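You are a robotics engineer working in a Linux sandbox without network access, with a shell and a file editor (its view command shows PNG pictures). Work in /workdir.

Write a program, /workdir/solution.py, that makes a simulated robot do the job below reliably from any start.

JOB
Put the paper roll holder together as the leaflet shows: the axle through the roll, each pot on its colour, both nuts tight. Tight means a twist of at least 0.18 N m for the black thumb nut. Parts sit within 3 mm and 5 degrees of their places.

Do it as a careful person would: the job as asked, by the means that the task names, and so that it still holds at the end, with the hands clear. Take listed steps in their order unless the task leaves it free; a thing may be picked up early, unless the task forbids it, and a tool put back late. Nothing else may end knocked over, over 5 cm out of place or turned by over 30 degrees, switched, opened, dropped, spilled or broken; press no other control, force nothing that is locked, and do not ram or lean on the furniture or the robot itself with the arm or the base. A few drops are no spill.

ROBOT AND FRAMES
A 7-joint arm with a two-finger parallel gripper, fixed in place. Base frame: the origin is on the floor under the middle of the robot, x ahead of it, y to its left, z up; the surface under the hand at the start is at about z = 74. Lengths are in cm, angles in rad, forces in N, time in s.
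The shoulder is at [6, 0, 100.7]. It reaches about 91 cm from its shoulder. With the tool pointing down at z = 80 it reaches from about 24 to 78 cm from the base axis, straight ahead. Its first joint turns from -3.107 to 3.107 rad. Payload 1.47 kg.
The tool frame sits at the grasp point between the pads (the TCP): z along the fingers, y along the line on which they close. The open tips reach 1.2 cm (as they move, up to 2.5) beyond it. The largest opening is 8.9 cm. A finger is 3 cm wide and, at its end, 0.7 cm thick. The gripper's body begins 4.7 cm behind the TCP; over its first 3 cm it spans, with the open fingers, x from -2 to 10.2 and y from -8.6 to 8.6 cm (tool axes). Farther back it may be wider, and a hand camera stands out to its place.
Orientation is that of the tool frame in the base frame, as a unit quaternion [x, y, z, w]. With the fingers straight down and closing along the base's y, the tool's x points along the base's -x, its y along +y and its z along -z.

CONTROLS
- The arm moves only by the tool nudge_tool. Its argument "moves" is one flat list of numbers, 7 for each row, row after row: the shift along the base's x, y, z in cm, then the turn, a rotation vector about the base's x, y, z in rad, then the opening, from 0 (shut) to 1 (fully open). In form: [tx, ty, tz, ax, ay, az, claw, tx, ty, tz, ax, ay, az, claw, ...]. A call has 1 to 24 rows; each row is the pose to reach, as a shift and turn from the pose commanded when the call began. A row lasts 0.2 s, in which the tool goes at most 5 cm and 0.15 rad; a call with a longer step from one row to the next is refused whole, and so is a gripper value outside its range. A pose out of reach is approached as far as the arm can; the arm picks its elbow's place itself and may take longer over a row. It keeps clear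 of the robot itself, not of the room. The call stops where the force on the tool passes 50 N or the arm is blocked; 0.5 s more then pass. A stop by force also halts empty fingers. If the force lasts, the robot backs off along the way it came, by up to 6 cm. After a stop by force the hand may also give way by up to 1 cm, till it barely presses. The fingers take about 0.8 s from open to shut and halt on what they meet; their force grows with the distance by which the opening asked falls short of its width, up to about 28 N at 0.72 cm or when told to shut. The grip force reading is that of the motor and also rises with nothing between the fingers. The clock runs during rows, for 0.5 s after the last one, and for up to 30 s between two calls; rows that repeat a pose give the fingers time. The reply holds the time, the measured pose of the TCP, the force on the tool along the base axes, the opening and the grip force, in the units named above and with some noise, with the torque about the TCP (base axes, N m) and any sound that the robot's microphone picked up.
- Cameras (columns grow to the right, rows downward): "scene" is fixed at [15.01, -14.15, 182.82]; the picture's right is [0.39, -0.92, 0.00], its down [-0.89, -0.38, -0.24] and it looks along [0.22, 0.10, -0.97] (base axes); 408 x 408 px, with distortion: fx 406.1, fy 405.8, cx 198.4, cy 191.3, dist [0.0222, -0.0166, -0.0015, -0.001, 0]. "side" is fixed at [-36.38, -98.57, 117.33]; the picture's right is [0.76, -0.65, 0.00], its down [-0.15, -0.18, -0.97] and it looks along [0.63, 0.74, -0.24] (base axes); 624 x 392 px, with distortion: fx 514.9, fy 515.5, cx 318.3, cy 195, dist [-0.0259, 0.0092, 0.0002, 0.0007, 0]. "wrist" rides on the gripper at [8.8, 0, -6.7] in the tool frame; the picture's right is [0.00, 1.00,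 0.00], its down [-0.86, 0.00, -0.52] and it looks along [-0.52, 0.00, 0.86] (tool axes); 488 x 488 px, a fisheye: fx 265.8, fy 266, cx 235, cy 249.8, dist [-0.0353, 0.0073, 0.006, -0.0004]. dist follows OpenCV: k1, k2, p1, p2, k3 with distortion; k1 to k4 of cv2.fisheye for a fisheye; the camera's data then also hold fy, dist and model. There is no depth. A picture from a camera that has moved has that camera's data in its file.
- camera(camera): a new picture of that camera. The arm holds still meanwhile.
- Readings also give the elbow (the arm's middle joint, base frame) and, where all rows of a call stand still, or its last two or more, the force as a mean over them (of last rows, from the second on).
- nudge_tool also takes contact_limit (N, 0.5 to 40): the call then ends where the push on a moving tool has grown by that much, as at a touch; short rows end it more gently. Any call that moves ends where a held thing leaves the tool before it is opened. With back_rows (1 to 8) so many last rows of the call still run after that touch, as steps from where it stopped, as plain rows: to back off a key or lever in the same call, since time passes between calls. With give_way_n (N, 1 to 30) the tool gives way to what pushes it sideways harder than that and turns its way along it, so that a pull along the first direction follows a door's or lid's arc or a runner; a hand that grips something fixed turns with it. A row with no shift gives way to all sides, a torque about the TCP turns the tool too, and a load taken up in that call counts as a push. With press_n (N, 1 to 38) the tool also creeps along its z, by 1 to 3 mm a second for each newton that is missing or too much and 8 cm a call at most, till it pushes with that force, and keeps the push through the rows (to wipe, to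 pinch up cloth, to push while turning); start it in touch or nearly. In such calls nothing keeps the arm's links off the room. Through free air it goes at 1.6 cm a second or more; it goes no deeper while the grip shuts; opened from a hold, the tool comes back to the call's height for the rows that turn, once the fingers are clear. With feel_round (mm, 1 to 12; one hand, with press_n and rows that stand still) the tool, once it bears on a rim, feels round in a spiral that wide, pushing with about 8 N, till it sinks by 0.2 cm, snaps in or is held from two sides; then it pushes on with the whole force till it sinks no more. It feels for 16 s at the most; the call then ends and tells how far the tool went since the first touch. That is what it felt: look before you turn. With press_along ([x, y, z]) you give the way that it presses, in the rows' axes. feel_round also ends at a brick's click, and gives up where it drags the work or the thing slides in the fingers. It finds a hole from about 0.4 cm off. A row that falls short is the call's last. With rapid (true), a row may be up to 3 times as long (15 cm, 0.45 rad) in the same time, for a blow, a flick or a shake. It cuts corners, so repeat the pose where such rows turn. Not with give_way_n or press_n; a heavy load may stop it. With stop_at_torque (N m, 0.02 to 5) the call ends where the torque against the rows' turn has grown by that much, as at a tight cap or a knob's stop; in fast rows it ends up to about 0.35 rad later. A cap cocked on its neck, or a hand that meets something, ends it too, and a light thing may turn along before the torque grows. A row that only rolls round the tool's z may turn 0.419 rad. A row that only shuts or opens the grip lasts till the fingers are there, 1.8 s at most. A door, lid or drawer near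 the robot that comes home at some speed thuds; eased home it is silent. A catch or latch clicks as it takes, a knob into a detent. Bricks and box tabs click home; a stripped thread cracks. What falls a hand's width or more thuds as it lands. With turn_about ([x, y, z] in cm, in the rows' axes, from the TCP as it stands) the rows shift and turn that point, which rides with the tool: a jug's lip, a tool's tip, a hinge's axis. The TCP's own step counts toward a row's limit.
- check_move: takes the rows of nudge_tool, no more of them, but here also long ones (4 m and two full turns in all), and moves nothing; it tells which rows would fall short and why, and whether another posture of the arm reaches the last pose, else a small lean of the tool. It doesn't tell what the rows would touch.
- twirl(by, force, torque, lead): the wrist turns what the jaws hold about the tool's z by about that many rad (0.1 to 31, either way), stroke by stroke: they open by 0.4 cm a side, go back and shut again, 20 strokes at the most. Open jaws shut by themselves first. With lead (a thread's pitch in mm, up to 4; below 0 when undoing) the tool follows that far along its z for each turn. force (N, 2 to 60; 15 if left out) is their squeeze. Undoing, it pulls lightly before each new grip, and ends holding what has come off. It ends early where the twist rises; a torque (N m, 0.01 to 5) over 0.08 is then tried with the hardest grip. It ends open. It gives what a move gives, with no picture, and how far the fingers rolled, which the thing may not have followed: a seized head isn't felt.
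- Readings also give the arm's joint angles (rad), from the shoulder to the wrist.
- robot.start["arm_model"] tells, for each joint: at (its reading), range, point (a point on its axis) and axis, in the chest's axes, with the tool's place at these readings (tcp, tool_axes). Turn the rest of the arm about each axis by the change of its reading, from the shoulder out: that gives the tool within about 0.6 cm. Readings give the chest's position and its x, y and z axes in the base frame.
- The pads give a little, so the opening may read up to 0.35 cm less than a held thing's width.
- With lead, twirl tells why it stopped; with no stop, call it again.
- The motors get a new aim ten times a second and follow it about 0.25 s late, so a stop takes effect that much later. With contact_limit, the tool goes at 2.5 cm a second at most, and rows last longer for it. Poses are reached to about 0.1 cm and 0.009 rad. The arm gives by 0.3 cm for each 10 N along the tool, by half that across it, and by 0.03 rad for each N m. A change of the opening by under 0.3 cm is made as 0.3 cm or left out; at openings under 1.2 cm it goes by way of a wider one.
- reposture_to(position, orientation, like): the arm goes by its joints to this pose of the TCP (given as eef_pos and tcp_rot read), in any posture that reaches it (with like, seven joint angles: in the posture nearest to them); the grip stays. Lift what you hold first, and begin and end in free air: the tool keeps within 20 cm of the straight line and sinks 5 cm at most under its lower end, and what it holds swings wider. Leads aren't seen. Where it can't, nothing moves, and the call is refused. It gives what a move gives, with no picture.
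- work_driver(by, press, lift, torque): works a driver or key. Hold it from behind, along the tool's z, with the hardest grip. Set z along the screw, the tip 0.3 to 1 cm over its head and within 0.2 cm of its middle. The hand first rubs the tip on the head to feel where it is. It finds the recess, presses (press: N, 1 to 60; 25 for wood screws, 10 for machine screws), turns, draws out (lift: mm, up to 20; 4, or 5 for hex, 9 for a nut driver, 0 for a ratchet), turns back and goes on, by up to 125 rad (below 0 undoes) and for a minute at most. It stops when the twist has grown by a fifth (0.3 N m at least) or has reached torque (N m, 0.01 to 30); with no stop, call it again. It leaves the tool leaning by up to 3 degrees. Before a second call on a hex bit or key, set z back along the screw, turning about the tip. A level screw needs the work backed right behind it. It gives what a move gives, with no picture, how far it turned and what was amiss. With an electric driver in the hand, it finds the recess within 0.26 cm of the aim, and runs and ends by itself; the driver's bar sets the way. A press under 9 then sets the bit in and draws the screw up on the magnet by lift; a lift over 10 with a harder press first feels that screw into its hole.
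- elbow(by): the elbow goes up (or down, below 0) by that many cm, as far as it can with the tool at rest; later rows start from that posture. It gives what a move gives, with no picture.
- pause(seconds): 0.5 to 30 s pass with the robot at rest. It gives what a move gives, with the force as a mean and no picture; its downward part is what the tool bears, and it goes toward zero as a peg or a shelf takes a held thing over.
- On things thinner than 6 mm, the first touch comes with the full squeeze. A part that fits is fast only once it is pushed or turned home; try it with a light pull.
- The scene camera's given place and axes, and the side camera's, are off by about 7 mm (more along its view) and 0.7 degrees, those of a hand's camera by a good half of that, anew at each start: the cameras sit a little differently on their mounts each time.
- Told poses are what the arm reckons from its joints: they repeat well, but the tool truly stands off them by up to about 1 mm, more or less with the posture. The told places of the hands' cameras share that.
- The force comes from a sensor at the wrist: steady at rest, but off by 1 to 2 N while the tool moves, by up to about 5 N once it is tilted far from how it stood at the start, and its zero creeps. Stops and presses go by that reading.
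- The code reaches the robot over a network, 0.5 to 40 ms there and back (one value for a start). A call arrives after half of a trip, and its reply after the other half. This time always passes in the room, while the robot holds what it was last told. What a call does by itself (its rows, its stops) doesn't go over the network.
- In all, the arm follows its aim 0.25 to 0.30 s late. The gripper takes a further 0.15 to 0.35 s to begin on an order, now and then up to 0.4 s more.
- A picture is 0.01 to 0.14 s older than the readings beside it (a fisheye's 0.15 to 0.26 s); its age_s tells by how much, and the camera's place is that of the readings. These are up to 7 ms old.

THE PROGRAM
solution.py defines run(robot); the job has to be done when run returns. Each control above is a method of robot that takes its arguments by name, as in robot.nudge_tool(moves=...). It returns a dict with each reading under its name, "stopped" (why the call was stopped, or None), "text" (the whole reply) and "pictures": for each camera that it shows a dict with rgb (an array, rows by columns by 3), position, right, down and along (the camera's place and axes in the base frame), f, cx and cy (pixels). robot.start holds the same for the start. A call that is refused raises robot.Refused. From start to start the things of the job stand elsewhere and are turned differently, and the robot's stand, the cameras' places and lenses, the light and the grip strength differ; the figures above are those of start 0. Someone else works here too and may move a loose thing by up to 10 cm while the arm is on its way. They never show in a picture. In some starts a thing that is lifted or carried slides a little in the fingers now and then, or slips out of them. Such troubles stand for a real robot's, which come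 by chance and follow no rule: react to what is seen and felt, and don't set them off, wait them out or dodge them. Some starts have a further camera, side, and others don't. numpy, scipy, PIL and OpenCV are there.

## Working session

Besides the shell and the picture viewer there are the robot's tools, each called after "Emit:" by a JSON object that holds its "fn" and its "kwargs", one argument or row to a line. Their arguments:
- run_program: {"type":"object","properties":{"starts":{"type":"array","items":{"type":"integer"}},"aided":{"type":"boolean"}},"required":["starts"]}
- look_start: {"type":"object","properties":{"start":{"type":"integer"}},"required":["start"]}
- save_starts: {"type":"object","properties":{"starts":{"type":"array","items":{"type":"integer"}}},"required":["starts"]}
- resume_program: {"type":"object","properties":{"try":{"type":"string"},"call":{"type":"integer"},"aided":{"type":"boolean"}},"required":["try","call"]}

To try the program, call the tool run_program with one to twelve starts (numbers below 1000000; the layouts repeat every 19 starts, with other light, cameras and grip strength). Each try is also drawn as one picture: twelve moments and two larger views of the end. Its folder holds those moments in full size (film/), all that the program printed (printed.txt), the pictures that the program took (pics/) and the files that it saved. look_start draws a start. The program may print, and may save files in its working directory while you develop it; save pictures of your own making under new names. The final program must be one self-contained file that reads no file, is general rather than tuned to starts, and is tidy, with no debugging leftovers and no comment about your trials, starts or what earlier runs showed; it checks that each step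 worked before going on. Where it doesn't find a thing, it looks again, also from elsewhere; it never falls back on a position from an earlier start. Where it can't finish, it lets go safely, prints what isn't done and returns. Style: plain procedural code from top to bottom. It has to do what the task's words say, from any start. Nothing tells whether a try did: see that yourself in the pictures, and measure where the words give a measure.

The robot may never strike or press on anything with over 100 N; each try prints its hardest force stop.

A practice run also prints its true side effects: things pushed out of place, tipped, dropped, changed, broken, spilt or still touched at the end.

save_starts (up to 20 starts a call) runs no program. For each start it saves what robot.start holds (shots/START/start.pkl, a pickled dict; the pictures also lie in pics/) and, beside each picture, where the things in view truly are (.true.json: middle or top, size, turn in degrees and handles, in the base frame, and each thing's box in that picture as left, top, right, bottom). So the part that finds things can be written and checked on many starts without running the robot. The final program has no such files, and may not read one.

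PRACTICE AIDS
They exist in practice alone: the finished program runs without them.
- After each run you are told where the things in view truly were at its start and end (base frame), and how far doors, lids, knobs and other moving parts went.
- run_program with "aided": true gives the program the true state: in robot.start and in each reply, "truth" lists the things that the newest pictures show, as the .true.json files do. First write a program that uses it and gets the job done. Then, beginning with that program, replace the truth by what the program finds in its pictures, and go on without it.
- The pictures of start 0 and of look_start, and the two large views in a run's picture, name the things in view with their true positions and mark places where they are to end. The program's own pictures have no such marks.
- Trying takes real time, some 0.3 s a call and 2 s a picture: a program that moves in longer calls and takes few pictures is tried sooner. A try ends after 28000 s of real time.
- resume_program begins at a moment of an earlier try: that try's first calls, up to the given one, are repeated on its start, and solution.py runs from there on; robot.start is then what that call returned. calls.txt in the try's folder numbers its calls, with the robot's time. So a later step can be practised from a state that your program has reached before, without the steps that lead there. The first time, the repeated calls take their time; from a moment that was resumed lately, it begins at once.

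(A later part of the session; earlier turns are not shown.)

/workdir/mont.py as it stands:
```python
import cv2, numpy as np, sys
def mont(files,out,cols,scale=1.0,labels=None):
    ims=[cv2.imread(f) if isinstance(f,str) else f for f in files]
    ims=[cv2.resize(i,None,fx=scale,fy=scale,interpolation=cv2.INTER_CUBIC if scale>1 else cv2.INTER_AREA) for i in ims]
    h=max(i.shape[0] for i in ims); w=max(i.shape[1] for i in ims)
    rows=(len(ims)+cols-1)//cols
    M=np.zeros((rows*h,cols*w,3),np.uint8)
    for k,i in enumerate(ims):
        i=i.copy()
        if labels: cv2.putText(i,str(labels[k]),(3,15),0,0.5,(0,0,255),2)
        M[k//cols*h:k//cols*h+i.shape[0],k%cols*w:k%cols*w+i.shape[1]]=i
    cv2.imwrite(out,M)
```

Emit:
{"fn": "run_program", "kwargs": {
  "starts": [57,58,60,61,5,65,49,69,32,34,35,45],
  "aided": true
}}

```text
start 57: the program ran to its end; ended at 1538 s after 1049 calls; force stops 0; side effects: none; picture: runs/018_start57/film.png
truly, at the start (base frame, cm): roll holder base middle [41.5, 14.2, 76.1], turned -2.0 degrees; slotted holder cheek middle [35.0, -14.5, 78.9], turned -91.0 degrees; slotted holder cheek middle [46.0, -14.8, 78.9], turned -91.0 degrees; green crayon pot middle [32.8, -23.1, 78.6], turned 158.0 degrees; red crayon pot middle [40.4, -26.3, 78.6], turned -16.0 degrees; blue crayon pot middle [53.9, -31.4, 78.6], turned -171.0 degrees; yellow crayon pot middle [61.1, -15.5, 76.5], turned -93.0 degrees; drawing paper roll middle [41.0, 49.8, 78.0], turned -7.0 degrees; wooden roll axle middle [40.0, 41.7, 77.6], turned -7.0 degrees; paper guide bar middle [39.2, 34.7, 77.1], turned -7.0 degrees; black thumb nut middle [27.1, -12.1, 76.4], turned -133.0 degrees; black thumb nut middle [40.8, -38.8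, 74.6], turned -48.0 degrees; holder parts board middle [39.8, -22.2, 74.9], turned -91.0 degrees; paper roll holder leaflet middle [70.0, 13.5, 87.3], turned -88.0 degrees
truly, at the end (base frame, cm): roll holder base middle [41.5, 14.1, 76.1], turned -3.0 degrees; slotted holder cheek middle [29.6, 14.7, 79.1], turned -2.0 degrees; slotted holder cheek middle [53.5, 13.6, 79.1], turned 178.0 degrees; green crayon pot middle [45.3, 21.6, 78.1], turned -134.0 degrees; red crayon pot middle [31.4, 22.3, 78.1], turned 77.0 degrees; blue crayon pot middle [52.4, 21.3, 78.1], turned -112.0 degrees; yellow crayon pot middle [38.4, 21.9, 78.1], turned -101.0 degrees; drawing paper roll middle [41.5, 14.2, 81.0], turned -3.0 degrees; wooden roll axle middle [41.5, 14.2, 81.2], turned -3.0 degrees; paper guide bar middle [41.1, 5.4, 76.9], turned -3.0 degrees; black thumb nut middle [53.7, 4.8, 78.0], turned -144.0 degrees; black thumb nut middle [42.6, -29.2, 76.4], turned -81.0 degrees; paper roll board middle [40.1, 42.7, 75.6], turned -97.0 degrees; paper roll holder leaflet middle [70.0, 13.5, 87.3], turned -88.0 degrees
Setback: the red pot has moved
Setback: the axle does not go into the cheeks
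Setback: a stud is out of reach
Setback: the second nut does not catch the thread
ABORT step ['first nut', 'second nut']
ABORT step ['first nut', 'second nut']
ABORT

start 58: the program ran to its end; ended at 1144 s after 655 calls; force stops 0; side effects: none; picture: runs/018_start58/film.png
truly, at the start (base frame, cm): roll holder base middle [42.2, 2.6, 76.1], turned -97.0 degrees; slotted holder cheek middle [40.2, -24.0, 78.9], turned -84.0 degrees; slotted holder cheek middle [51.2, -22.9, 78.9], turned -84.0 degrees; green crayon pot middle [42.0, -33.8, 78.6], turned -19.0 degrees; red crayon pot middle [47.2, -50.4, 76.5], turned -179.0 degrees; blue crayon pot middle [56.6, -29.5, 78.6], turned -170.0 degrees; yellow crayon pot middle [59.2, -39.6, 78.6], turned -82.0 degrees; drawing paper roll middle [50.7, 45.4, 78.0], turned 1.0 degrees; wooden roll axle middle [50.8, 37.2, 77.6], turned 1.0 degrees; paper guide bar middle [50.9, 30.2, 77.1], turned 1.0 degrees; black thumb nut middle [33.3, -26.4, 76.4], turned 116.0 degrees; black thumb nut middle [33.7, -42.2, 76.4], turned -58.0 degrees; paper roll holder leaflet middle [74.2, 0.7, 87.3], turned -90.0 degrees; paper roll board middle [50.8, 38.2, 75.6], turned -89.0 degrees
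truly, at the end (base frame, cm): roll holder base middle [42.1, 2.5, 76.1], turned -97.0 degrees; slotted holder cheek middle [43.5, 14.4, 79.1], turned -98.0 degrees; slotted holder cheek middle [40.6, -9.4, 79.1], turned 83.0 degrees; green crayon pot middle [49.2, -1.9, 78.1], turned 63.0 degrees; red crayon pot middle [50.9, 12.1, 78.1], turned -142.0 degrees; blue crayon pot middle [48.4, -8.8, 78.1], turned -147.0 degrees; yellow crayon pot middle [50.1, 5.1, 78.1], turned -4.0 degrees; drawing paper roll middle [42.1, 2.6, 81.0], turned 83.0 degrees; wooden roll axle middle [42.1, 2.6, 81.2], turned 83.0 degrees; paper guide bar middle [33.3, 3.7, 76.9], turned 83.0 degrees; black thumb nut middle [31.8, -8.9, 78.0], turned -80.0 degrees; black thumb nut middle [34.9, 16.1, 78.0], turned 175.0 degrees; paper roll holder leaflet middle [74.2, 0.7, 87.3], turned -90.0 degrees; holder parts board middle [46.0, -30.9, 74.9], turned -84.0 degrees
The paper roll holder is put together.

start 60: the program ran to its end; ended at 1277 s after 694 calls; force stops 0; side effects: none; picture: runs/018_start60/film.png
truly, at the start (base frame, cm): roll holder base middle [46.3, 11.3, 76.1], turned -91.0 degrees; slotted holder cheek middle [36.5, -16.2, 78.9], turned -92.0 degrees; slotted holder cheek middle [47.5, -16.6, 78.9], turned -92.0 degrees; green crayon pot middle [40.5, -22.7, 78.6], turned -7.0 degrees; red crayon pot middle [42.5, -35.7, 78.6], turned -121.0 degrees; blue crayon pot middle [52.1, -23.1, 78.6], turned 7.0 degrees; yellow crayon pot middle [50.7, -34.2, 78.6], turned 14.0 degrees; drawing paper roll middle [42.7, 50.8, 78.0], turned 1.0 degrees; wooden roll axle middle [42.8, 42.6, 77.6], turned 1.0 degrees; paper guide bar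 middle [43.0, 35.6, 77.1], turned 1.0 degrees; black thumb nut middle [25.7, -11.2, 75.5], turned 53.0 degrees; black thumb nut middle [28.6, -18.7, 76.4], turned -46.0 degrees; holder parts board middle [41.3, -23.8, 74.9], turned -92.0 degrees; paper roll holder leaflet middle [70.2, 10.1, 87.3], turned -93.0 degrees
truly, at the end (base frame, cm): roll holder base middle [46.2, 11.3, 76.1], turned -91.0 degrees; slotted holder cheek middle [46.3, 23.2, 79.1], turned -91.0 degrees; slotted holder cheek middle [46.0, -0.8, 79.1], turned 89.0 degrees; green crayon pot middle [53.8, 7.7, 78.1], turned 74.0 degrees; red crayon pot middle [53.9, 21.7, 78.1], turned -33.0 degrees; blue crayon pot middle [53.7, 0.7, 78.1], turned 75.0 degrees; yellow crayon pot middle [53.9, 14.7, 78.1], turned 101.0 degrees; drawing paper roll middle [46.2, 11.3, 81.0], turned 89.0 degrees; wooden roll axle middle [46.2, 11.3, 81.2], turned 89.0 degrees; paper guide bar middle [37.4, 11.4, 76.9], turned 90.0 degrees; black thumb nut middle [37.5, 24.0, 78.0], turned -122.0 degrees; black thumb nut middle [37.3, -1.2, 78.0], turned 135.0 degrees; paper roll board middle [42.8, 43.6, 75.6], turned -89.0 degrees; paper roll holder leaflet middle [70.2, 10.1, 87.3], turned -93.0 degrees
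Setback: the first nut does not catch the thread
The paper roll holder is put together.

start 61: the program ran to its end; ended at 1071 s after 621 calls; force stops 0; side effects: none; picture: runs/018_start61/film.png
truly, at the start (base frame, cm): roll holder base middle [25.7, 42.2, 76.1], turned 133.0 degrees; slotted holder cheek middle [42.9, 20.1, 78.9], turned -40.0 degrees; slotted holder cheek middle [50.1, 28.5, 78.9], turned -40.0 degrees; green crayon pot middle [57.6, -3.7, 76.5], turned -131.0 degrees; red crayon pot middle [60.7, 11.8, 78.6], turned 138.0 degrees; blue crayon pot middle [52.1, 36.7, 78.6], turned 143.0 degrees; yellow crayon pot middle [71.1, 26.2, 77.5], turned -7.0 degrees; drawing paper roll middle [0.1, 75.3, 78.0], turned 41.0 degrees; wooden roll axle middle [5.5, 69.2, 77.6], turned 41.0 degrees; paper guide bar middle [10.1, 63.9, 77.1], turned 41.0 degrees; black thumb nut middle [45.3, 5.9, 76.4], turned -74.0 degrees; black thumb nut middle [43.8, 15.4, 76.4], turned -139.0 degrees; paper roll holder leaflet middle [52.4, 59.6, 87.3], turned -43.0 degrees; holder parts board middle [51.9, 19.0, 74.9], turned -40.0 degrees
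truly, at the end (base frame, cm): roll holder base middle [25.7, 42.2, 76.1], turned 133.0 degrees; slotted holder cheek middle [17.6, 50.9, 79.1], turned -47.0 degrees; slotted holder cheek middle [33.9, 33.3, 79.1], turned 133.0 degrees; green crayon pot middle [17.9, 39.6, 78.1], turned -10.0 degrees; red crayon pot middle [27.3, 29.4, 78.1], turned -147.0 degrees; blue crayon pot middle [13.0, 44.8, 78.1], turned -143.0 degrees; yellow crayon pot middle [22.5, 34.5, 78.1], turned 48.0 degrees; drawing paper roll middle [25.7, 42.2, 81.0], turned -47.0 degrees; wooden roll axle middle [25.7, 42.2, 81.2], turned -47.0 degrees; paper guide bar middle [32.2, 48.1, 76.9], turned 133.0 degrees; black thumb nut middle [23.6, 57.4, 78.0], turned 126.0 degrees; black thumb nut middle [40.7, 38.9, 78.0], turned 39.0 degrees; paper roll board middle [4.8, 69.9, 75.6], turned -49.0 degrees
The paper roll holder is put together.

start 5: the program ran to its end; ended at 1449 s after 829 calls; force stops 0; side effects: none; picture: runs/018_start5/film.png
truly, at the start (base frame, cm): roll holder base middle [43.3, 7.3, 76.1], turned 88.0 degrees; slotted holder cheek middle [40.6, -18.8, 78.9], turned -85.0 degrees; slotted holder cheek middle [51.6, -17.8, 78.9], turned -85.0 degrees; green crayon pot middle [49.3, -23.5, 78.6], turned 26.0 degrees; red crayon pot middle [35.6, -26.6, 78.6], turned 95.0 degrees; blue crayon pot middle [61.7, -32.6, 78.6], turned 46.0 degrees; yellow crayon pot middle [54.4, -33.3, 78.6], turned -85.0 degrees; drawing paper roll middle [45.3, 50.4, 78.0], turned 8.0 degrees; wooden roll axle middle [46.5, 42.3, 77.6], turned 8.0 degrees; paper guide bar middle [47.5, 35.3, 77.1], turned 8.0 degrees; black thumb nut middle [36.9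, -34.3, 76.4], turned -54.0 degrees; black thumb nut middle [27.8, -37.1, 74.6], turned -31.0 degrees; holder parts board middle [46.2, -25.8, 74.9], turned -85.0 degrees
truly, at the end (base frame, cm): roll holder base middle [43.2, 7.2, 76.1], turned 88.0 degrees; slotted holder cheek middle [42.7, -4.8, 79.1], turned 88.0 degrees; slotted holder cheek middle [43.6, 19.1, 79.1], turned -92.0 degrees; green crayon pot middle [35.8, 11.0, 78.1], turned 97.0 degrees; red crayon pot middle [35.3, -3.0, 78.1], turned 131.0 degrees; blue crayon pot middle [36.1, 18.0, 78.1], turned 116.0 degrees; yellow crayon pot middle [35.5, 4.0, 78.1], turned -3.0 degrees; drawing paper roll middle [43.2, 7.2, 81.0], turned 88.0 degrees; wooden roll axle middle [43.2, 7.2, 81.2], turned 88.0 degrees; paper guide bar middle [51.9, 6.8, 76.9], turned 88.0 degrees; black thumb nut middle [51.5, -5.8, 78.0], turned 122.0 degrees; black thumb nut middle [27.8, -37.1, 74.6], turned -31.0 degrees; paper roll board middle [46.3, 43.2, 75.6], turned -82.0 degrees; paper roll holder leaflet middle [74.4, 6.1, 87.3], turned -90.0 degrees
Setback: there is no room to take hold of the first nut
Setback: the second nut has moved
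Setback: the second nut has moved
Setback: the second nut has moved
ABORT step ['first nut', 'second nut']
The paper roll holder is put together.

start 65: the program ran to its end; ended at 1172 s after 692 calls; force stops 0; side effects: none; picture: runs/018_start65/film.png
truly, at the start (base frame, cm): roll holder base middle [49.4, 13.0, 76.1], turned -96.0 degrees; slotted holder cheek middle [41.7, -13.3, 78.9], turned -95.0 degrees; slotted holder cheek middle [52.7, -14.3, 78.9], turned -95.0 degrees; green crayon pot middle [33.2, -21.3, 78.6], turned -17.0 degrees; red crayon pot middle [42.8, -29.1, 78.6], turned -95.0 degrees; blue crayon pot middle [58.0, -22.4, 78.6], turned -10.0 degrees; yellow crayon pot middle [54.4, -34.4, 78.6], turned 45.0 degrees; drawing paper roll middle [44.9, 55.6, 78.0], turned 7.0 degrees; wooden roll axle middle [45.9, 47.5, 77.6], turned 7.0 degrees; paper guide bar middle [46.9, 40.6, 77.1], turned 7.0 degrees; black thumb nut middle [29.1, -32.9, 75.4], turned 177.0 degrees; black thumb nut middle [30.8, -10.5, 75.4], turned 76.0 degrees; paper roll holder leaflet middle [74.9, 12.9, 87.3], turned -93.0 degrees; holder parts board middle [46.0, -21.2, 74.9], turned -95.0 degrees
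truly, at the end (base frame, cm): roll holder base middle [49.4, 12.9, 76.1], turned -96.0 degrees; slotted holder cheek middle [50.7, 24.8, 79.1], turned -96.0 degrees; slotted holder cheek middle [48.1, 1.0, 79.1], turned 83.0 degrees; green crayon pot middle [56.6, 8.6, 78.1], turned 34.0 degrees; red crayon pot middle [58.2, 22.5, 78.1], turned -16.0 degrees; blue crayon pot middle [55.9, 1.7, 78.1], turned 58.0 degrees; yellow crayon pot middle [57.4, 15.5, 78.1], turned 123.0 degrees; drawing paper roll middle [49.4, 13.0, 81.0], turned 84.0 degrees; wooden roll axle middle [49.4, 13.0, 81.2], turned 84.0 degrees; paper guide bar middle [40.7, 13.9, 76.9], turned 83.0 degrees; black thumb nut middle [29.1, -32.9, 75.4], turned 177.0 degrees; black thumb nut middle [39.3, 1.4, 78.0], turned 67.0 degrees; holder parts board middle [46.0, -21.2, 74.9], turned -95.0 degrees
Setback: the first nut has moved
Setback: the first nut has moved
Setback: the first nut has moved
ABORT step ['first nut', 'second nut']
Setback: the first nut has moved
Setback: the first nut has moved
Setback: the first nut has moved
ABORT step ['first nut', 'second nut']
ABORT

start 49: the program ran to its end; ended at 1773 s after 1064 calls; force stops 0; side effects: none; picture: runs/018_start49/film.png
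truly, at the start (base frame, cm): roll holder base middle [29.6, 38.8, 76.1], turned -47.0 degrees; slotted holder cheek middle [46.0, 19.9, 78.9], turned -52.0 degrees; slotted holder cheek middle [54.7, 26.7, 78.9], turned -52.0 degrees; green crayon pot middle [53.6, 11.3, 78.6], turned 117.0 degrees; red crayon pot middle [66.4, 2.4, 76.5], turned -143.0 degrees; blue crayon pot middle [72.8, 31.5, 76.5], turned -56.0 degrees; yellow crayon pot middle [74.4, 20.9, 77.5], turned -132.0 degrees; drawing paper roll middle [3.2, 69.0, 78.0], turned 50.0 degrees; wooden roll axle middle [9.5, 63.7, 77.6], turned 50.0 degrees; paper guide bar middle [14.9, 59.3, 77.1], turned 50.0 degrees; black thumb nut middle [54.8, 2.6, 76.4], turned 150.0 degrees; black thumb nut middle [53.1, -5.0, 74.6], turned 19.0 degrees; holder parts board middle [54.5, 17.1, 74.9], turned -52.0 degrees
truly, at the end (base frame, cm): roll holder base middle [29.5, 38.6, 76.1], turned -48.0 degrees; slotted holder cheek middle [37.6, 29.7, 79.1], turned 132.0 degrees; slotted holder cheek middle [21.4, 47.4, 79.1], turned -48.0 degrees; green crayon pot middle [37.5, 41.2, 78.1], turned -167.0 degrees; red crayon pot middle [28.1, 51.5, 78.1], turned 8.0 degrees; blue crayon pot middle [42.2, 35.9, 78.1], turned -76.0 degrees; yellow crayon pot middle [32.8, 46.3, 78.1], turned -70.0 degrees; drawing paper roll middle [29.5, 38.6, 81.0], turned 132.0 degrees; wooden roll axle middle [29.5, 38.6, 81.2], turned 132.0 degrees; paper guide bar middle [23.0, 32.6, 76.9], turned 132.0 degrees; black thumb nut middle [31.5, 23.3, 78.0], turned -123.0 degrees; black thumb nut middle [51.8, 6.0, 76.4], turned 111.0 degrees; holder parts board middle [54.5, 17.1, 74.9], turned -52.0 degrees; paper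 roll holder leaflet middle [51.9, 61.3, 87.3], turned -43.0 degrees
Setback: the axle slipped out of the fingers
Setback: the second nut does not catch the thread
Setback: the first nut does not catch the thread
Setback: the second nut does not catch the thread
Setback: the second nut does not catch the thread
ABORT step ['first nut', 'second nut']
The paper roll holder is put together.

start 69: the program ran to its end; ended at 1219 s after 735 calls; force stops 0; side effects: none; picture: runs/018_start69/film.png
truly, at the start (base frame, cm): roll holder base middle [31.7, 49.8, 76.1], turned -46.0 degrees; slotted holder cheek middle [45.0, 24.0, 78.9], turned -46.0 degrees; slotted holder cheek middle [52.9, 31.7, 78.9], turned -46.0 degrees; green crayon pot middle [55.0, 21.9, 78.6], turned -30.0 degrees; red crayon pot middle [60.0, 12.0, 78.6], turned -8.0 degrees; blue crayon pot middle [71.7, 29.4, 77.5], turned 151.0 degrees; yellow crayon pot middle [68.2, 38.7, 76.5], turned 130.0 degrees; drawing paper roll middle [2.3, 76.2, 78.0], turned 52.0 degrees; wooden roll axle middle [8.7, 71.2, 77.6], turned 52.0 degrees; paper guide bar middle [14.2, 66.8, 77.1], turned 52.0 degrees; black thumb nut middle [63.4, 17.9, 76.4], turned 139.0 degrees; black thumb nut middle [42.0, 30.4, 75.4], turned -132.0 degrees; paper roll board middle [7.9, 71.8, 75.6], turned -38.0 degrees
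truly, at the end (base frame, cm): roll holder base middle [31.5, 49.3, 76.1], turned -45.0 degrees; slotted holder cheek middle [40.0, 40.8, 79.1], turned 135.0 degrees; slotted holder cheek middle [23.0, 57.7, 79.1], turned -45.0 degrees; green crayon pot middle [39.4, 52.3, 78.1], turned 44.0 degrees; red crayon pot middle [29.4, 62.1, 78.1], turned 73.0 degrees; blue crayon pot middle [44.3, 47.3, 78.1], turned -143.0 degrees; yellow crayon pot middle [34.4, 57.2, 78.1], turned -131.0 degrees; drawing paper roll middle [31.5, 49.3, 81.0], turned -45.0 degrees; wooden roll axle middle [31.5, 49.3, 81.2], turned -45.0 degrees; paper guide bar middle [25.3, 43.0, 76.9], turned 135.0 degrees; black thumb nut middle [34.3, 34.1, 78.0], turned -50.0 degrees; black thumb nut middle [16.4, 51.9, 78.0], turned 114.0 degrees; paper roll holder leaflet middle [50.0, 70.5, 87.3], turned -44.0 degrees; holder parts board middle [53.9, 22.1, 74.9], turned -46.0 degrees
Setback: the blue pot did not get to its place
The paper roll holder is put together.

start 32: the program ran to its end; ended at 1174 s after 667 calls; force stops 0; side effects: none; picture: runs/018_start32/film.png
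truly, at the start (base frame, cm): roll holder base middle [42.2, 2.0, 76.1], turned -97.0 degrees; slotted holder cheek middle [41.6, -21.9, 78.9], turned -90.0 degrees; slotted holder cheek middle [52.6, -21.9, 78.9], turned -90.0 degrees; green crayon pot middle [49.6, -34.2, 78.6], turned 10.0 degrees; red crayon pot middle [33.7, -41.4, 78.6], turned 77.0 degrees; blue crayon pot middle [69.4, -29.4, 76.5], turned -88.0 degrees; yellow crayon pot middle [60.1, -40.2, 78.6], turned 20.0 degrees; drawing paper roll middle [48.3, 42.1, 78.0], turned -3.0 degrees; wooden roll axle middle [47.9, 33.9, 77.6], turned -3.0 degrees; paper guide bar middle [47.6, 26.9, 77.1], turned -3.0 degrees; black thumb nut middle [31.9, -26.2, 76.4], turned 139.0 degrees; black thumb nut middle [31.7, -20.5, 76.4], turned 101.0 degrees; holder parts board middle [46.7, -29.4, 74.9], turned -90.0 degrees; paper roll holder leaflet middle [75.0, 2.5, 87.3], turned -90.0 degrees
truly, at the end (base frame, cm): roll holder base middle [42.0, 2.0, 76.1], turned -97.0 degrees; slotted holder cheek middle [40.5, -10.0, 79.1], turned 83.0 degrees; slotted holder cheek middle [43.5, 13.9, 79.1], turned -98.0 degrees; green crayon pot middle [49.1, -2.5, 78.1], turned 84.0 degrees; red crayon pot middle [50.9, 11.5, 78.1], turned 144.0 degrees; blue crayon pot middle [48.1, -9.5, 78.1], turned -70.0 degrees; yellow crayon pot middle [49.9, 4.5, 78.1], turned 100.0 degrees; drawing paper roll middle [42.0, 2.0, 81.0], turned 83.0 degrees; wooden roll axle middle [42.0, 2.0, 81.2], turned 83.0 degrees; paper guide bar middle [33.2, 3.0, 76.9], turned 83.0 degrees; black thumb nut middle [31.6, -9.4, 78.0], turned -63.0 degrees; black thumb nut middle [34.8, 15.6, 78.0], turned -56.0 degrees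; holder parts board middle [46.7, -29.4, 74.9], turned -90.0 degrees
The paper roll holder is put together.

start 34: the program ran to its end; ended at 2596 s after 1317 calls; force stops 0; side effects: none; picture: runs/018_start34/film.png
truly, at the start (base frame, cm): roll holder base middle [47.6, 4.5, 76.1], turned -85.0 degrees; slotted holder cheek middle [41.7, -21.5, 78.9], turned -91.0 degrees; slotted holder cheek middle [52.7, -21.6, 78.9], turned -91.0 degrees; green crayon pot middle [44.1, -29.0, 78.6], turned -91.0 degrees; red crayon pot middle [34.9, -29.9, 78.6], turned -90.0 degrees; blue crayon pot middle [59.9, -24.0, 78.6], turned -173.0 degrees; yellow crayon pot middle [57.5, -36.7, 78.6], turned -117.0 degrees; drawing paper roll middle [46.5, 44.2, 78.0], turned 4.0 degrees; wooden roll axle middle [47.0, 36.1, 77.6], turned 4.0 degrees; paper guide bar middle [47.5, 29.1, 77.1], turned 4.0 degrees; black thumb nut middle [52.2, -13.5, 74.6], turned 167.0 degrees; black thumb nut middle [33.4, -18.3, 76.4], turned -123.0 degrees; paper roll board middle [47.0, 37.1, 75.6], turned -86.0 degrees; paper roll holder leaflet middle [74.8, 7.3, 87.3], turned -91.0 degrees
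truly, at the end (base frame, cm): roll holder base middle [47.3, 4.3, 76.1], turned -86.0 degrees; slotted holder cheek middle [46.5, 16.3, 79.1], turned -86.0 degrees; slotted holder cheek middle [48.2, -7.6, 79.1], turned 94.0 degrees; green crayon pot middle [55.2, 1.4, 78.1], turned -96.0 degrees; red crayon pot middle [54.2, 15.4, 78.1], turned -32.0 degrees; blue crayon pot middle [55.7, -5.6, 78.1], turned -154.0 degrees; yellow crayon pot middle [54.6, 8.4, 78.1], turned -48.0 degrees; drawing paper roll middle [47.4, 4.4, 81.0], turned 94.0 degrees; wooden roll axle middle [47.4, 4.4, 81.2], turned 94.0 degrees; paper guide bar middle [38.6, 3.6, 76.9], turned 94.0 degrees; black thumb nut middle [52.2, -13.5, 74.6], turned 167.0 degrees; black thumb nut middle [39.5, -8.9, 78.0], turned 18.0 degrees; paper roll board middle [47.0, 37.1, 75.6], turned -86.0 degrees; paper roll holder leaflet middle [74.8, 7.3, 87.3], turned -91.0 degrees
Setback: the yellow pot has moved
Setback: the first nut does not catch the thread
Setback: there is no room to take hold of the second nut
Setback: the first nut is not to be seen
Setback: the first nut is not to be seen
Setback: there is no room to take hold of the first nut
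Setback: there is no room to take hold of the first nut
ABORT step ['first nut', 'second nut']
Setback: there is no room to take hold of the first nut
ABORT step ['first nut', 'second nut']
ABORT

start 35: the program ran to its end; ended at 1263 s after 733 calls; force stops 0; side effects: none; picture: runs/018_start35/film.png
truly, at the start (base frame, cm): roll holder base middle [44.5, 13.0, 76.1], turned 85.0 degrees; slotted holder cheek middle [41.8, -14.7, 78.9], turned -85.0 degrees; slotted holder cheek middle [52.8, -13.8, 78.9], turned -85.0 degrees; green crayon pot middle [45.0, -22.0, 78.6], turned -85.0 degrees; red crayon pot middle [47.4, -32.7, 78.6], turned -59.0 degrees; blue crayon pot middle [68.6, -16.3, 76.5], turned -68.0 degrees; yellow crayon pot middle [66.2, -31.1, 77.5], turned 21.0 degrees; drawing paper roll middle [47.6, 56.5, 78.0], turned -9.0 degrees; wooden roll axle middle [46.3, 48.4, 77.6], turned -9.0 degrees; paper guide bar middle [45.2, 41.5, 77.1], turned -9.0 degrees; black thumb nut middle [53.5, -20.3, 76.4], turned 134.0 degrees; black thumb nut middle [37.9, -27.9, 76.4], turned -69.0 degrees; paper roll holder leaflet middle [75.0, 12.5, 87.3], turned -90.0 degrees; holder parts board middle [47.5, -21.8, 74.9], turned -85.0 degrees
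truly, at the end (base frame, cm): roll holder base middle [44.3, 12.2, 76.1], turned 83.0 degrees; slotted holder cheek middle [42.9, 0.3, 79.1], turned 83.0 degrees; slotted holder cheek middle [45.8, 24.1, 79.1], turned -97.0 degrees; green crayon pot middle [37.3, 16.6, 78.1], turned -10.0 degrees; red crayon pot middle [35.6, 2.7, 78.1], turned 21.0 degrees; blue crayon pot middle [38.1, 23.6, 78.1], turned -42.0 degrees; yellow crayon pot middle [36.4, 9.7, 78.1], turned 83.0 degrees; drawing paper roll middle [44.3, 12.2, 81.0], turned -97.0 degrees; wooden roll axle middle [44.3, 12.2, 81.2], turned -97.0 degrees; paper guide bar middle [53.0, 11.1, 76.9], turned 83.0 degrees; black thumb nut middle [54.6, 23.6, 78.0], turned -42.0 degrees; black thumb nut middle [51.6, -1.4, 78.0], turned 105.0 degrees; paper roll holder leaflet middle [75.0, 12.5, 87.3], turned -90.0 degrees; holder parts board middle [47.5, -21.8, 74.9], turned -85.0 degrees
Setback: the green pot slipped out of the fingers
Setback: the bar did not get to its place
The paper roll holder is put together.

start 45: the program ran to its end; ended at 1448 s after 815 calls; force stops 0; side effects: none; picture: runs/018_start45/film.png
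truly, at the start (base frame, cm): roll holder base middle [46.4, 13.8, 76.1], turned -86.0 degrees; slotted holder cheek middle [39.2, -15.6, 78.9], turned -90.0 degrees; slotted holder cheek middle [50.2, -15.6, 78.9], turned -90.0 degrees; green crayon pot middle [31.1, -24.2, 78.6], turned -5.0 degrees; red crayon pot middle [47.5, -43.1, 76.5], turned 5.0 degrees; blue crayon pot middle [66.8, -33.7, 76.5], turned 92.0 degrees; yellow crayon pot middle [66.3, -17.4, 76.5], turned -84.0 degrees; drawing paper roll middle [48.0, 54.4, 78.0], turned -3.0 degrees; wooden roll axle middle [47.6, 46.2, 77.6], turned -3.0 degrees; paper guide bar middle [47.2, 39.3, 77.1], turned -3.0 degrees; black thumb nut middle [38.5, -35.1, 76.4], turned -112.0 degrees; black thumb nut middle [49.7, -27.6, 76.4], turned -91.0 degrees; holder parts board middle [44.1, -23.1, 74.9], turned -90.0 degrees
truly, at the end (base frame, cm): roll holder base middle [46.3, 13.6, 76.1], turned -86.0 degrees; slotted holder cheek middle [45.4, 25.6, 79.1], turned -86.0 degrees; slotted holder cheek middle [47.1, 1.6, 79.1], turned 94.0 degrees; green crayon pot middle [54.2, 10.7, 78.1], turned 94.0 degrees; red crayon pot middle [53.2, 24.6, 78.1], turned 45.0 degrees; blue crayon pot middle [54.6, 3.6, 78.1], turned 98.0 degrees; yellow crayon pot middle [66.3, -17.3, 76.5], turned -84.0 degrees; drawing paper roll middle [46.2, 13.6, 81.0], turned 94.0 degrees; wooden roll axle middle [46.2, 13.7, 81.2], turned 94.0 degrees; paper guide bar middle [37.4, 13.0, 76.9], turned 94.0 degrees; black thumb nut middle [38.3, 0.4, 78.0], turned 79.0 degrees; black thumb nut middle [36.6, 25.6, 78.0], turned 114.0 degrees; paper roll board middle [47.7, 47.2, 75.6], turned -93.0 degrees; paper roll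 holder leaflet middle [72.0, 8.1, 87.3], turned -94.0 degrees
Setback: the yellow pot did not get to its place
Setback: the yellow pot did not get to its place
Setback: the yellow pot did not get to its place
ABORT step ['red pot', 'yellow pot', 'green pot', 'blue pot']
The paper roll holder is put together.
```

```bash
cd /workdir; grep -v '^   \. ' runs/018_start57/log.txt | cut -c1-190 | sed -n '1,200p' | grep -v 'recheck base True' | awk 'NR<16 || /STEP first nut/,0' | head -90
```

```text
[48 t93 c127] survey base [41.52 14.21 76.31] yaw-2.3 tilt0.0
[48 t93 c127] survey leaflet [70.07 13.48 73.92] yaw1.7 tilt0.1
[48 t93 c127] survey bar [39.15 34.73 77.22] yaw173.3 tilt0.0
[48 t93 c127] survey roll [40.96 49.8  78.11] yaw-6.8 tilt0.0
[48 t93 c127] survey roll board [40.1  42.68 75.81] yaw173.3 tilt0.0
[48 t93 c127] survey axle [39.9  41.81 77.61] yaw173.3 tilt0.0
[48 t93 c127] survey parts board [ 39.83 -22.15  75.81] yaw-1.4 tilt0.0
[48 t93 c127] survey red pot [ 40.41 -26.3   78.64] yaw-5.4 tilt0.0
[48 t93 c127] survey yellow pot [ 61.19 -15.48  76.51] yaw-3.5 tilt90.0
[48 t93 c127] survey green pot [ 32.8  -23.08  78.63] yaw167.6 tilt0.0
[48 t93 c127] survey blue pot [ 53.89 -31.45  78.63] yaw-40.2 tilt0.0
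[48 t93 c127] survey first cheek [ 46.01 -14.8   78.94] yaw-92.0 tilt0.0
[48 t93 c127] survey second cheek [ 35.04 -14.51  78.93] yaw-91.7 tilt0.0
[48 t93 c127] survey first nut [ 27.1  -12.1   76.47] yaw103.1 tilt0.0
[48 t93 c127] survey second nut [ 40.9  -38.77  74.67] yaw-32.8 tilt0.0
[48 t93 c127] ==== STEP yellow pot
[72 t159 c131] measure yellow pot True 0.96 [ 61.13 -15.48  76.6 ] yaw177.2 tilt90.1 ERR[0.03 0.02 0.1 ] y-93.0 t90
[72 t159 c131] rearrange yellow pot
[72 t159 c138] pick yellow pot 5.0 [-0.77 -0.    0.09] [ 61.85 -15.51  76.89] hd-3 lean15
[86 t181 c138]  regauge yellow pot [-0.84  0.05  0.12] ERR[ 0.04 -0.04  0.05] y-93.0 t90
[92 t188 c139]  regauge yellow pot [-0.8   0.04  0.05] ERR[ 0.04 -0.03  0.16] y-62.0 t90
[93 t189 c139] brought yellow pot [46.05 11.38 79.11] hd28 lean15
[95 t192 c139] lower short 0.01
[95 t192 c139] release
[97 t195 c139] ==== STEP yellow pot
[115 t221 c142] measure yellow pot True 0.84 [45.36 11.04 78.79] yaw-152.2 tilt90.3 ERR[0.06 0.04 0.09] y-62.0 t90
[115 t221 c143] pick yellow pot 5.0 [-0.69 -0.    1.5 ] [46.56 11.67 79.74] hd28 lean30
[128 t235 c143]  regauge yellow pot [-0.68  0.05  1.54] ERR[ 0.09 -0.    0.09] y-62.0 t90
[133 t242 c148]   slid? 0.57 0.75
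[133 t242 c148]  regauge yellow pot [-0.69 -0.    1.5 ] ERR[-0.09  0.04  0.09] y-101.0 t0
[134 t247 c148] brought yellow pot [37.31 22.22 79.46] hd-17 lean60
[136 t251 c148] lower short 0.04
[136 t251 c148] sink True
[136 t251 c148] release
[138 t254 c148] ==== STEP yellow pot
[147 t265 c151] measure yellow pot True 0.83 [38.4  21.92 78.15] yaw-110.0 tilt0.1 ERR[-0.    0.02  0.05] y-101.0 t0
[147 t265 c151] DONE yellow pot
[147 t265 c151] ==== STEP blue pot
[156 t282 c160] measure blue pot True 0.79 [ 53.93 -31.4   78.64] yaw-76.5 tilt0.0 ERR[0.03 0.   0.04] y-171.0 t0
[156 t282 c161] pick blue pot 5.0 [ 0.  -0.   1.1] [ 53.93 -31.4   79.74] hd-32 lean0
[168 t305 c161]  regauge blue pot [0.04 0.03 1.06] ERR[-0.03 -0.02  0.09] y-171.0 t0
[174 t315 c163]  regauge blue pot [0.08 0.05 1.06] ERR[ 0.02 -0.02  0.09] y-112.0 t0
[175 t316 c163] brought blue pot [52.29 21.35 79.16] hd28 lean1
[177 t320 c163] lower short 0.10
[177 t320 c163] sink True
[177 t320 c163] release
[179 t323 c163] ==== STEP blue pot
[186 t330 c170] measure blue pot True 0.77 [52.38 21.43 78.16] yaw-170.5 tilt0.0 ERR[-0.02  0.03  0.06] y-112.0 t0
[186 t330 c170] DONE blue pot
[186 t330 c170] ==== STEP green pot
[195 t353 c178] measure green pot True 0.76 [ 32.81 -23.09  78.63] yaw-116.0 tilt0.0 ERR[0.01 0.01 0.03] y158.0 t0
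[195 t353 c178] pick green pot 5.0 [ 0.  -0.   1.1] [ 32.81 -23.09  79.73] hd-41 lean0
[207 t374 c179]  regauge green pot [-0.02  0.03  1.04] ERR[0.02 0.01 0.08] y158.0 t0
[214 t383 c180]  regauge green pot [0.01 0.05 1.02] ERR[ 0.03 -0.01  0.12] y-133.0 t0
[215 t384 c180] brought green pot [45.34 21.67 79.12] hd28 lean0
[217 t388 c180] lower short 0.10
[217 t388 c180] sink True
[217 t388 c180] release
[219 t391 c180] ==== STEP green pot
[226 t398 c187] measure green pot True 0.77 [45.34 21.7  78.15] yaw-73.6 tilt0.1 ERR[ 0.04 -0.    0.05] y-133.0 t0
[226 t398 c187] DONE green pot
[226 t398 c187] ==== STEP red pot
[235 t421 c194] measure red pot True 0.75 [ 40.46 -26.25  78.63] yaw-160.1 tilt0.0 ERR[0.06 0.05 0.03] y-16.0 t0
[235 t421 c195] pick red pot 5.0 [ 0.  -0.   1.1] [ 40.46 -26.25  79.73] hd-40 lean0
[240 t433 c195] PRINT Setback: the red pot has moved
[240 t433 c195] free_hand
[248 t444 c196] measure base True 0.97 [41.51 14.2  76.3 ] yaw-2.4 tilt0.0 ERR[ 0.01 -0.    0.2 ] y-2.0 t0
[248 t444 c196] ==== STEP red pot
[257 t459 c203] measure red pot False 0.00 [ 40.46 -26.25  78.63] yaw-160.1 tilt0.0
[274 t498 c217] measure red pot True 0.82 [ 33.21 -22.22  78.65] yaw178.5 tilt0.0 ERR[0.01 0.08 0.05] y-12.0 t0
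[274 t498 c217] pick red pot 5.0 [ 0.  -0.   1.1] [ 33.21 -22.22  79.75] hd-46 lean0
[286 t513 c218]  regauge red pot [-0.    0.04  1.08] ERR[-0.07  0.01  0.05] y-12.0 t0
[293 t523 c219]  regauge red pot [0.   0.07 1.08] ERR[ 0.08 -0.02  0.09] y77.0 t0
[294 t524 c219] brought red pot [31.35 22.24 79.17] hd43 lean1
[296 t528 c219] lower short 0.11
[296 t528 c219] sink True
[296 t528 c219] release
[298 t530 c219] ==== STEP red pot
[305 t538 c225] measure red pot True 0.77 [31.38 22.29 78.14] yaw-118.0 tilt0.1 ERR[-0.02 -0.01  0.04] y77.0 t0
[305 t538 c225] DONE red pot
[305 t538 c225] ==== STEP second cheek
[314 t559 c229] measure second cheek True 0.85 [ 35.05 -14.52  78.93] yaw-92.1 tilt0.0 ERR[ 0.05 -0.02  0.03] y-91.0 t0
[314 t559 c229] pick second cheek 1.6 [-0. -0.  1.] [ 35.05 -14.52  79.93] hd-2 lean0
[326 t576 c230]  regauge second cheek [0.01 0.04 0.93] ERR[-0.03 -0.06  0.11] y-92.0 t0
[332 t583 c231]  regauge second cheek [-0.07  0.05  0.98] ERR[ 0.04 -0.11  0.03] y-3.0 t0
[333 t584 c231] brought second cheek [29.5  14.74 80.07] hd88 lean0
[335 t589 c231] lower short 0.09
[335 t589 c231] sink True
[335 t589 c231] release
[337 t592 c231] ==== STEP second cheek
```

```bash
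cd /workdir; cat dev.py; cat t21.py; cat t11.py
```

```text
import sys,pickle,glob,json,time,os
from mont import mont
for f in sorted(glob.glob('/workdir/src/s[1-9]_*.py')): exec(compile(open(f).read(),f,'exec'))
np.set_printoptions(precision=2,suppress=True,linewidth=200)
def fake(s):
    class R: start=pickle.load(open(f'/workdir/shots/{s%19}/start.pkl','rb'))
    places.clear(); held.clear(); begin(R); return R.start['truth'] if 'truth' in R.start else None
def truth(s):
    d={}
    for f in sorted(glob.glob(f'/workdir/shots/{s%19}/pics/*.true.json')):
        for t in json.load(open(f))['things']: d[(t['name'],tuple(t['centre']))]=t
    return list(d.values())
def lv(f):
    r=pickle.load(open(f,'rb')); state['reading']=r; v=make_view(r['pictures']['wrist'],tool_pose(),r['opening']); v['rgb']=r['pictures']['wrist']['rgb']; v['file']=f; return v
def draw(v,names=None,s=1,crop=None,poses=None):
    im=cv2.resize(v['rgb'][...,::-1],None,fx=s,fy=s,interpolation=cv2.INTER_CUBIC); K=poses or known_in(v); U=[]
    for n in names or K:
        e,uv,nn=edges_in(v,n,K[n],False); U.append(uv)
        for u in (uv+.5)*s-.5: cv2.circle(im,(int(round(u[0])),int(round(u[1]))),0 if s<2 else 1,(255,0,255),-1)
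    if crop:
        U=np.vstack(U) if sum(map(len,U)) else np.array([[244,244]]); c=(U.min(0)+U.max(0))/2*s; im=cv2.getRectSubPix(im,(crop,crop),(round(c[0]),round(c[1])))
    return im
def desc(p): return '%s yaw%.1f tilt%.1f'%(p[:3,3],np.degrees(heading(p[:3,0])),np.degrees(np.arccos(np.clip(p[2,2],-1,1))))
def at(run,n,more=()):
    """state as at view n of a run; gives the views"""
    V=[]
    for k in list(more)+[n]:
        d=pickle.load(open(f'/workdir/runs/{run}/v{k:03d}.pkl','rb')); state.update({a:(list(b) if isinstance(b,list) else b) for a,b in d['state'].items()})
        places.clear(); places.update(d['places']); held.clear(); held.update(d['held']); v=lv(f'/workdir/runs/{run}/v{k:03d}.pkl'); v['truth']=d.get('truth'); V.append(v)
    return V if more else V[0]
def tru(v,key): return [(t['centre'],t['yaw'],t['tilt']) for t in v['truth'] if key in t['name']]
def raw(v,s=1): return cv2.resize(v['rgb'][...,::-1],None,fx=s,fy=s,interpolation=cv2.INTER_CUBIC)
from dev import *
import re
ims=[]
def vat(run,call): return [int(l.split('view v')[1]) for l in open(f'runs/{run}/log.txt') if 'view v' in l and int(l.split()[1])<=call][-1]
for run,call in (('017_start14',578),('017_start14',582),('017_start17',620),('017_start17',602),('017_start14',444),('017_start17',482),('017_start66',0)):
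    fake(int(run.split('start')[1]))
    if not call: call=[int(l[1:].split()[0]) for l in open(f'runs/{run}/log.txt') if 'measure second nut True' in l][0]
    n=vat(run,call); 
    v=at(run,n+1); P=dict(places); v=at(run,n)
    if held: ims.append(draw(v,list(held),s=5,crop=480))
    else:
        places.update(P); nm=min([k for k in NUTS if k in places],key=lambda k:gap(places[k],v['tool'])); ims.append(draw(v,[nm],s=8,crop=480))
        if call>700 or run.endswith('66'):
            v=at(run,n-1); places.update(P); ims.append(draw(v,[nm],s=8,crop=480))
cv2.imwrite('v/a.png',np.vstack([np.hstack(ims[:4]),np.hstack(ims[4:8])]))
# replays measures and regauges of logged runs
from t4 import *
import re
import dev
def tpos(v,n,p):
    t=near_truth(v['truth'] or [],n,p); return np.array(t['centre']) if t else np.full(3,np.nan)
what=sys.argv[1]; kinds=sys.argv[2].split(',')
for run in sys.argv[3:]:
    last=[]; cnt={}
    for l in open(f'runs/{run}/log.txt'):
        m=re.match(r'   \. \d+ view v(\d+)',l)
        if m: last.append(int(m.group(1))); continue
        m=re.search(r'\] measure (.*?) (True|False) (\S+) \[(.*?)\]',l)
        if m and 'm' in what and kind_of(m.group(1)) in kinds:
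            n=m.group(1); cnt[n]=cnt.get(n,0)+1
            if cnt[n]>6: continue
            V=at(run,last[-1],last[-2:-1]); g=places.get(n,shift(*map(float,m.group(4).split()))); t0=time.time()
            import dev; dev.look_at=lambda t,c,*a:V if c>1 else []; R=[]; o=dev.rather; dev.rather=lambda *a:(R.append(o(*a)),R[-1])[1]; ok=measure(n,g); dev.rather=o; r=(places[n] if ok else None,R[-1][1])
            print(run,last[-1],'%-12s'%n,'was',m.group(3),np.array(list(map(float,m.group(4).split())))-tpos(V[1],n,g),'now %.2f'%r[1],*((r[0][:3,3]-tpos(V[1],n,r[0]),'tilt%.0f'%np.degrees(np.arccos(r[0][2,2].clip(-1,1)))) if r[0] is not None else ()),'%.1fs'%(time.time()-t0),flush=True)
        m=re.search(r'\]  regauge (.*?) \[',l)
        if m and 'r' in what and kind_of(m.group(1)) in kinds:
            n=m.group(1); cnt['r'+n]=cnt.get('r'+n,0)+1
            if cnt['r'+n]>6: continue
            v=at(run,last[-1]); state['grip']=held[n].copy(); before=held[n].copy(); R=[]; import dev; o=dev.best_fit; dev.best_fit=lambda *a:(R.append(o(*a)),R[-1])[1]; regauge(v); dev.best_fit=o; same,slid=(R+[None])[:2]; e=lambda p:(p[:3,3]-tpos(v,n,p))@v['tool'][:3,:3]
            print(run,last[-1],'held %-12s'%n,e(v['tool']@before),'same %.2f'%same[1],e(same[0]),*(('slid %.2f'%slid[1],e(slid[0])) if slid else ()),'SLID' if abs(state['grip']-before).max()>1e-6 else '',flush=True)
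```

```bash
cd /workdir; L(){ grep -v '^   \. ' runs/$1/log.txt | cut -c1-170 | grep -v 'recheck base True'; }; L 018_start57 | awk '/STEP roll/,0' | head -100
```

```text
[381 t656 c246] ==== STEP roll
[389 t672 c248] measure roll True 0.83 [41.   49.88 78.03] yaw-6.7 tilt0.0 ERR[-0.    0.08  0.03] y-7.0 t0
[396 t683 c249]  recheck roll True [40.99 49.87 78.03] yaw-6.8 tilt0.0 ERR[-0.01  0.07  0.03] y-7.0 t0
[396 t683 c253] measure axle True 0.78 [40.22 41.69 77.62] yaw173.2 tilt0.0 ERR[ 0.22 -0.01  0.02] y-7.0 t0
[396 t683 c253] feed_axle
[396 t683 c253] pick axle 1.6 [ 2.25 -0.    2.9 ] [36.84 42.09 79.  ] hd-7 lean30
[409 t703 c254]  regauge axle [2.22 0.01 2.97] ERR[ 0.05  0.03 -0.05] y-7.0 t0
[413 t708 c254]  regauge axle [2.21 0.05 2.95] ERR[ 0.05 -0.07  0.01] y-7.0 t0
[413 t708 c255]  recheck roll True [40.9  49.81 78.03] yaw-6.7 tilt0.0 ERR[-0.1   0.01  0.03] y-7.0 t0
[414 t709 c255] brought axle [27.3  51.47 79.46] hd-7 lean30
[418 t714 c255]  recheck roll True [40.96 49.78 78.03] yaw-6.8 tilt0.0 ERR[-0.04 -0.02  0.03] y-7.0 t0
[419 t719 c255] release
[421 t722 c255] push_axle
[429 t736 c255] ==== STEP roll
[436 t744 c257] measure roll True 0.87 [41.19 49.79 78.02] yaw-6.8 tilt0.0 ERR[-0.01 -0.01  0.02] y-7.0 t0
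[446 t754 c258]  recheck roll True [41.23 49.8  78.02] yaw-6.8 tilt0.0 ERR[ 0.03 -0.    0.02] y-7.0 t0
[446 t754 c262] axle_in (array([-0.26,  0.  , -0.2 ]), 'ERR[-0.12  0.03  0.02] y-7.0 t2')
[446 t754 c263] pick roll 5.6 [-1.5  0.   0.6] [42.72 49.62 78.62] hd-7 lean0
[459 t776 c263]  regauge roll [-1.52  0.06  0.56] ERR[-0.04 -0.    0.1 ] y-7.0 t0
[465 t784 c264]  regauge roll [-1.53  0.07  0.54] ERR[ 0.01 -0.03  0.13] y-3.0 t0
[466 t785 c264] brought roll [43.03 14.16 81.55] hd-2 lean0
[468 t786 c265] axle_in (array([-1.19,  0.05, -0.2 ]), 'ERR[-1.03  0.08  0.12] y-3.0 t2')
[468 t786 c265] PRINT Setback: the axle does not go into the cheeks
[468 t786 c265] free_hand
[474 t794 c266]  regauge roll [-1.54  0.07  0.54] ERR[ 0.01 -0.08  0.16] y-7.0 t0
[475 t796 c266] brought roll [42.51 49.65 78.58] hd-7 lean0
[477 t799 c266] lower short 0.13
[477 t799 c266] release
[487 t811 c268] measure base True 0.92 [41.52 14.2  76.3 ] yaw-2.3 tilt0.1 ERR[0.02 0.   0.2 ] y-2.0 t0
[487 t811 c268] ==== STEP roll
[494 t821 c270] measure roll True 0.89 [41.02 49.8  78.02] yaw-6.7 tilt0.0 ERR[0.02 0.   0.02] y-7.0 t0
[504 t833 c271]  recheck roll True [40.98 49.78 78.02] yaw-6.6 tilt0.0 ERR[-0.02 -0.02  0.02] y-7.0 t0
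[504 t833 c275] axle_in (array([-0.05,  0.  , -0.21]), 'ERR[ 0.03 -0.01  0.12] y-7.0 t2')
[504 t833 c275] pick roll 5.6 [-1.5  0.   0.6] [42.47 49.61 78.62] hd-7 lean0
[517 t851 c276]  regauge roll [-1.51  0.04  0.56] ERR[ 0.02 -0.04  0.16] y-7.0 t0
[523 t859 c277]  regauge roll [-1.51  0.04  0.56] ERR[ 0.01 -0.05  0.14] y-2.0 t0
[524 t860 c277] brought roll [43.   14.19 81.56] hd-2 lean0
[526 t861 c277] axle_in (array([ 0.1 , -0.01, -0.2 ]), 'ERR[0.21 0.03 0.14] y-2.0 t2')
[529 t869 c277] lower short 0.09
[529 t869 c277] sink True
[532 t872 c278] release
[534 t874 c278] ==== STEP roll
[541 t882 c279] measure roll True 0.89 [41.54 14.22 81.03] yaw-2.4 tilt0.0 ERR[0.04 0.02 0.03] y-2.0 t2
[541 t882 c279] DONE roll
[541 t882 c279] ==== STEP bar
[547 t889 c280] measure bar True 0.91 [39.17 34.74 77.11] yaw173.1 tilt0.0 ERR[-0.03  0.04  0.01] y-7.0 t0
[547 t889 c281] pick bar 2.2 [-2.   0.   1.5] [41.16 34.5  78.61] hd-7 lean0
[559 t903 c281]  regauge bar [-1.96  0.05  1.48] ERR[-0.01 -0.05 -0.07] y-7.0 t0
[565 t910 c283]  regauge bar [-1.94  0.04  1.52] ERR[ 0.04  0.02 -0.08] y-2.0 t0
[566 t911 c283] brought bar [43.12  5.37 79.05] hd-2 lean0
[568 t915 c283] lower short -0.27
[568 t915 c283] sink True
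[568 t915 c283] release
[570 t918 c283] ==== STEP bar
[577 t926 c285] measure bar True 0.84 [41.19  5.42 76.9 ] yaw-2.4 tilt0.0 ERR[-0.01  0.02 -0.  ] y-2.0 t0
[577 t926 c285] DONE bar
[577 t926 c285] ==== STEP first nut
[586 t936 c286] measure first nut True 0.92 [ 27.09 -12.12  76.48] yaw58.3 tilt0.0 ERR[-0.01 -0.02  0.08] y-133.0 t0
[586 t936 c287] pick first nut 2.76 [0.  0.  2.1] [ 27.09 -12.12  78.58] hd-32 lean0
[599 t951 c290]   slid? 0.00 0.63
[599 t951 c290]  regauge first nut [-0.13  0.01  2.59] ERR[-0.07  0.01 -0.48] y-133.0 t0
[599 t951 c290] PRINT Setback: a stud is out of reach
[599 t951 c290] free_hand
[603 t958 c293]   slid? 0.70 1.00
[603 t958 c293]  regauge first nut [-0.    0.03  2.08] ERR[-0.04 -0.01  0.07] y-133.0 t5
[606 t966 c295]  regauge first nut [0.01 0.06 2.04] ERR[0.02 0.11 0.08] y35.0 t30
[607 t968 c295] brought first nut [ 47.84 -28.97  79.2 ] hd131 lean30
[609 t971 c295] lower short -0.25
[609 t971 c295] release
[621 t988 c297] measure base True 0.95 [41.51 14.25 76.3 ] yaw-2.3 tilt0.1 ERR[0.01 0.05 0.2 ] y-2.0 t0
[621 t988 c297] ==== STEP second nut
[632 t1004 c308] measure second nut True 0.61 [ 40.84 -38.77  74.67] yaw9.2 tilt0.0 ERR[0.04 0.03 0.07] y-48.0 t180
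[632 t1004 c308] pick second nut 2.76 [0.  0.  2.1] [ 40.84 -38.77  76.77] hd-51 lean0
[645 t1026 c309]  regauge second nut [0.03 0.03 2.01] ERR[0.03 0.02 0.07] y-48.0 t180
[645 t1026 c309] free_turn (np.float64(-2.7), np.float64(-0.5))
[651 t1034 c310]  regauge second nut [0.01 0.05 2.  ] ERR[0.03 0.06 0.07] y166.0 t180
[652 t1036 c310] brought second nut [53.74  4.9  80.64] hd163 lean0
[654 t1039 c310] lower short -0.28
[654 t1039 c310] sink True
[665 t1049 c310] free_turn (np.float64(-2.7), np.float64(-0.5))
[668 t1054 c311]  regauge second nut [0.01 0.04 2.01] ERR[0.06 0.01 0.07] y166.0 t180
[669 t1055 c311] brought second nut [53.75  4.9  80.65] hd163 lean0
[671 t1058 c311] lower short -0.32
[671 t1058 c311] sink True
[682 t1068 c311] free_turn (np.float64(-2.7), np.float64(-0.5))
[685 t1073 c312]  regauge second nut [0.   0.04 2.  ] ERR[0.05 0.03 0.06] y166.0 t180
[686 t1074 c312] brought second nut [53.74  4.91 80.64] hd163 lean0
[688 t1077 c312] lower short -0.28
[688 t1077 c312] sink True
[699 t1087 c312] PRINT Setback: the second nut does not catch the thread
[699 t1087 c312] free_hand
[704 t1093 c312]  regauge second nut [-0.03  0.05  2.05] ERR[-0.01 -0.03  0.04] y-43.0 t179
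[705 t1095 c313] brought second nut [ 30.61 -28.92  78.86] hd-46 lean0
[707 t1099 c313] lower short -0.30
[707 t1099 c313] release
[717 t1111 c314] measure base True 0.98 [41.53 14.16 76.3 ] yaw-2.3 tilt0.1 ERR[ 0.03 -0.04  0.2 ] y-2.0 t0
[717 t1111 c314] ==== STEP first nut
[728 t1127 c316] measure first nut True 0.88 [ 49.12 -29.71  76.48] yaw99.2 tilt0.0 ERR[ 0.02 -0.01  0.08] y33.0 t0
[728 t1127 c316] pick first nut 2.76 [0.  0.  2.1] [ 49.12 -29.71  78.58] hd-36 lean0
[741 t1144 c317]  regauge first nut [-0.03  0.03  2.05] ERR[-0.1   0.02  0.09] y33.0 t0
```

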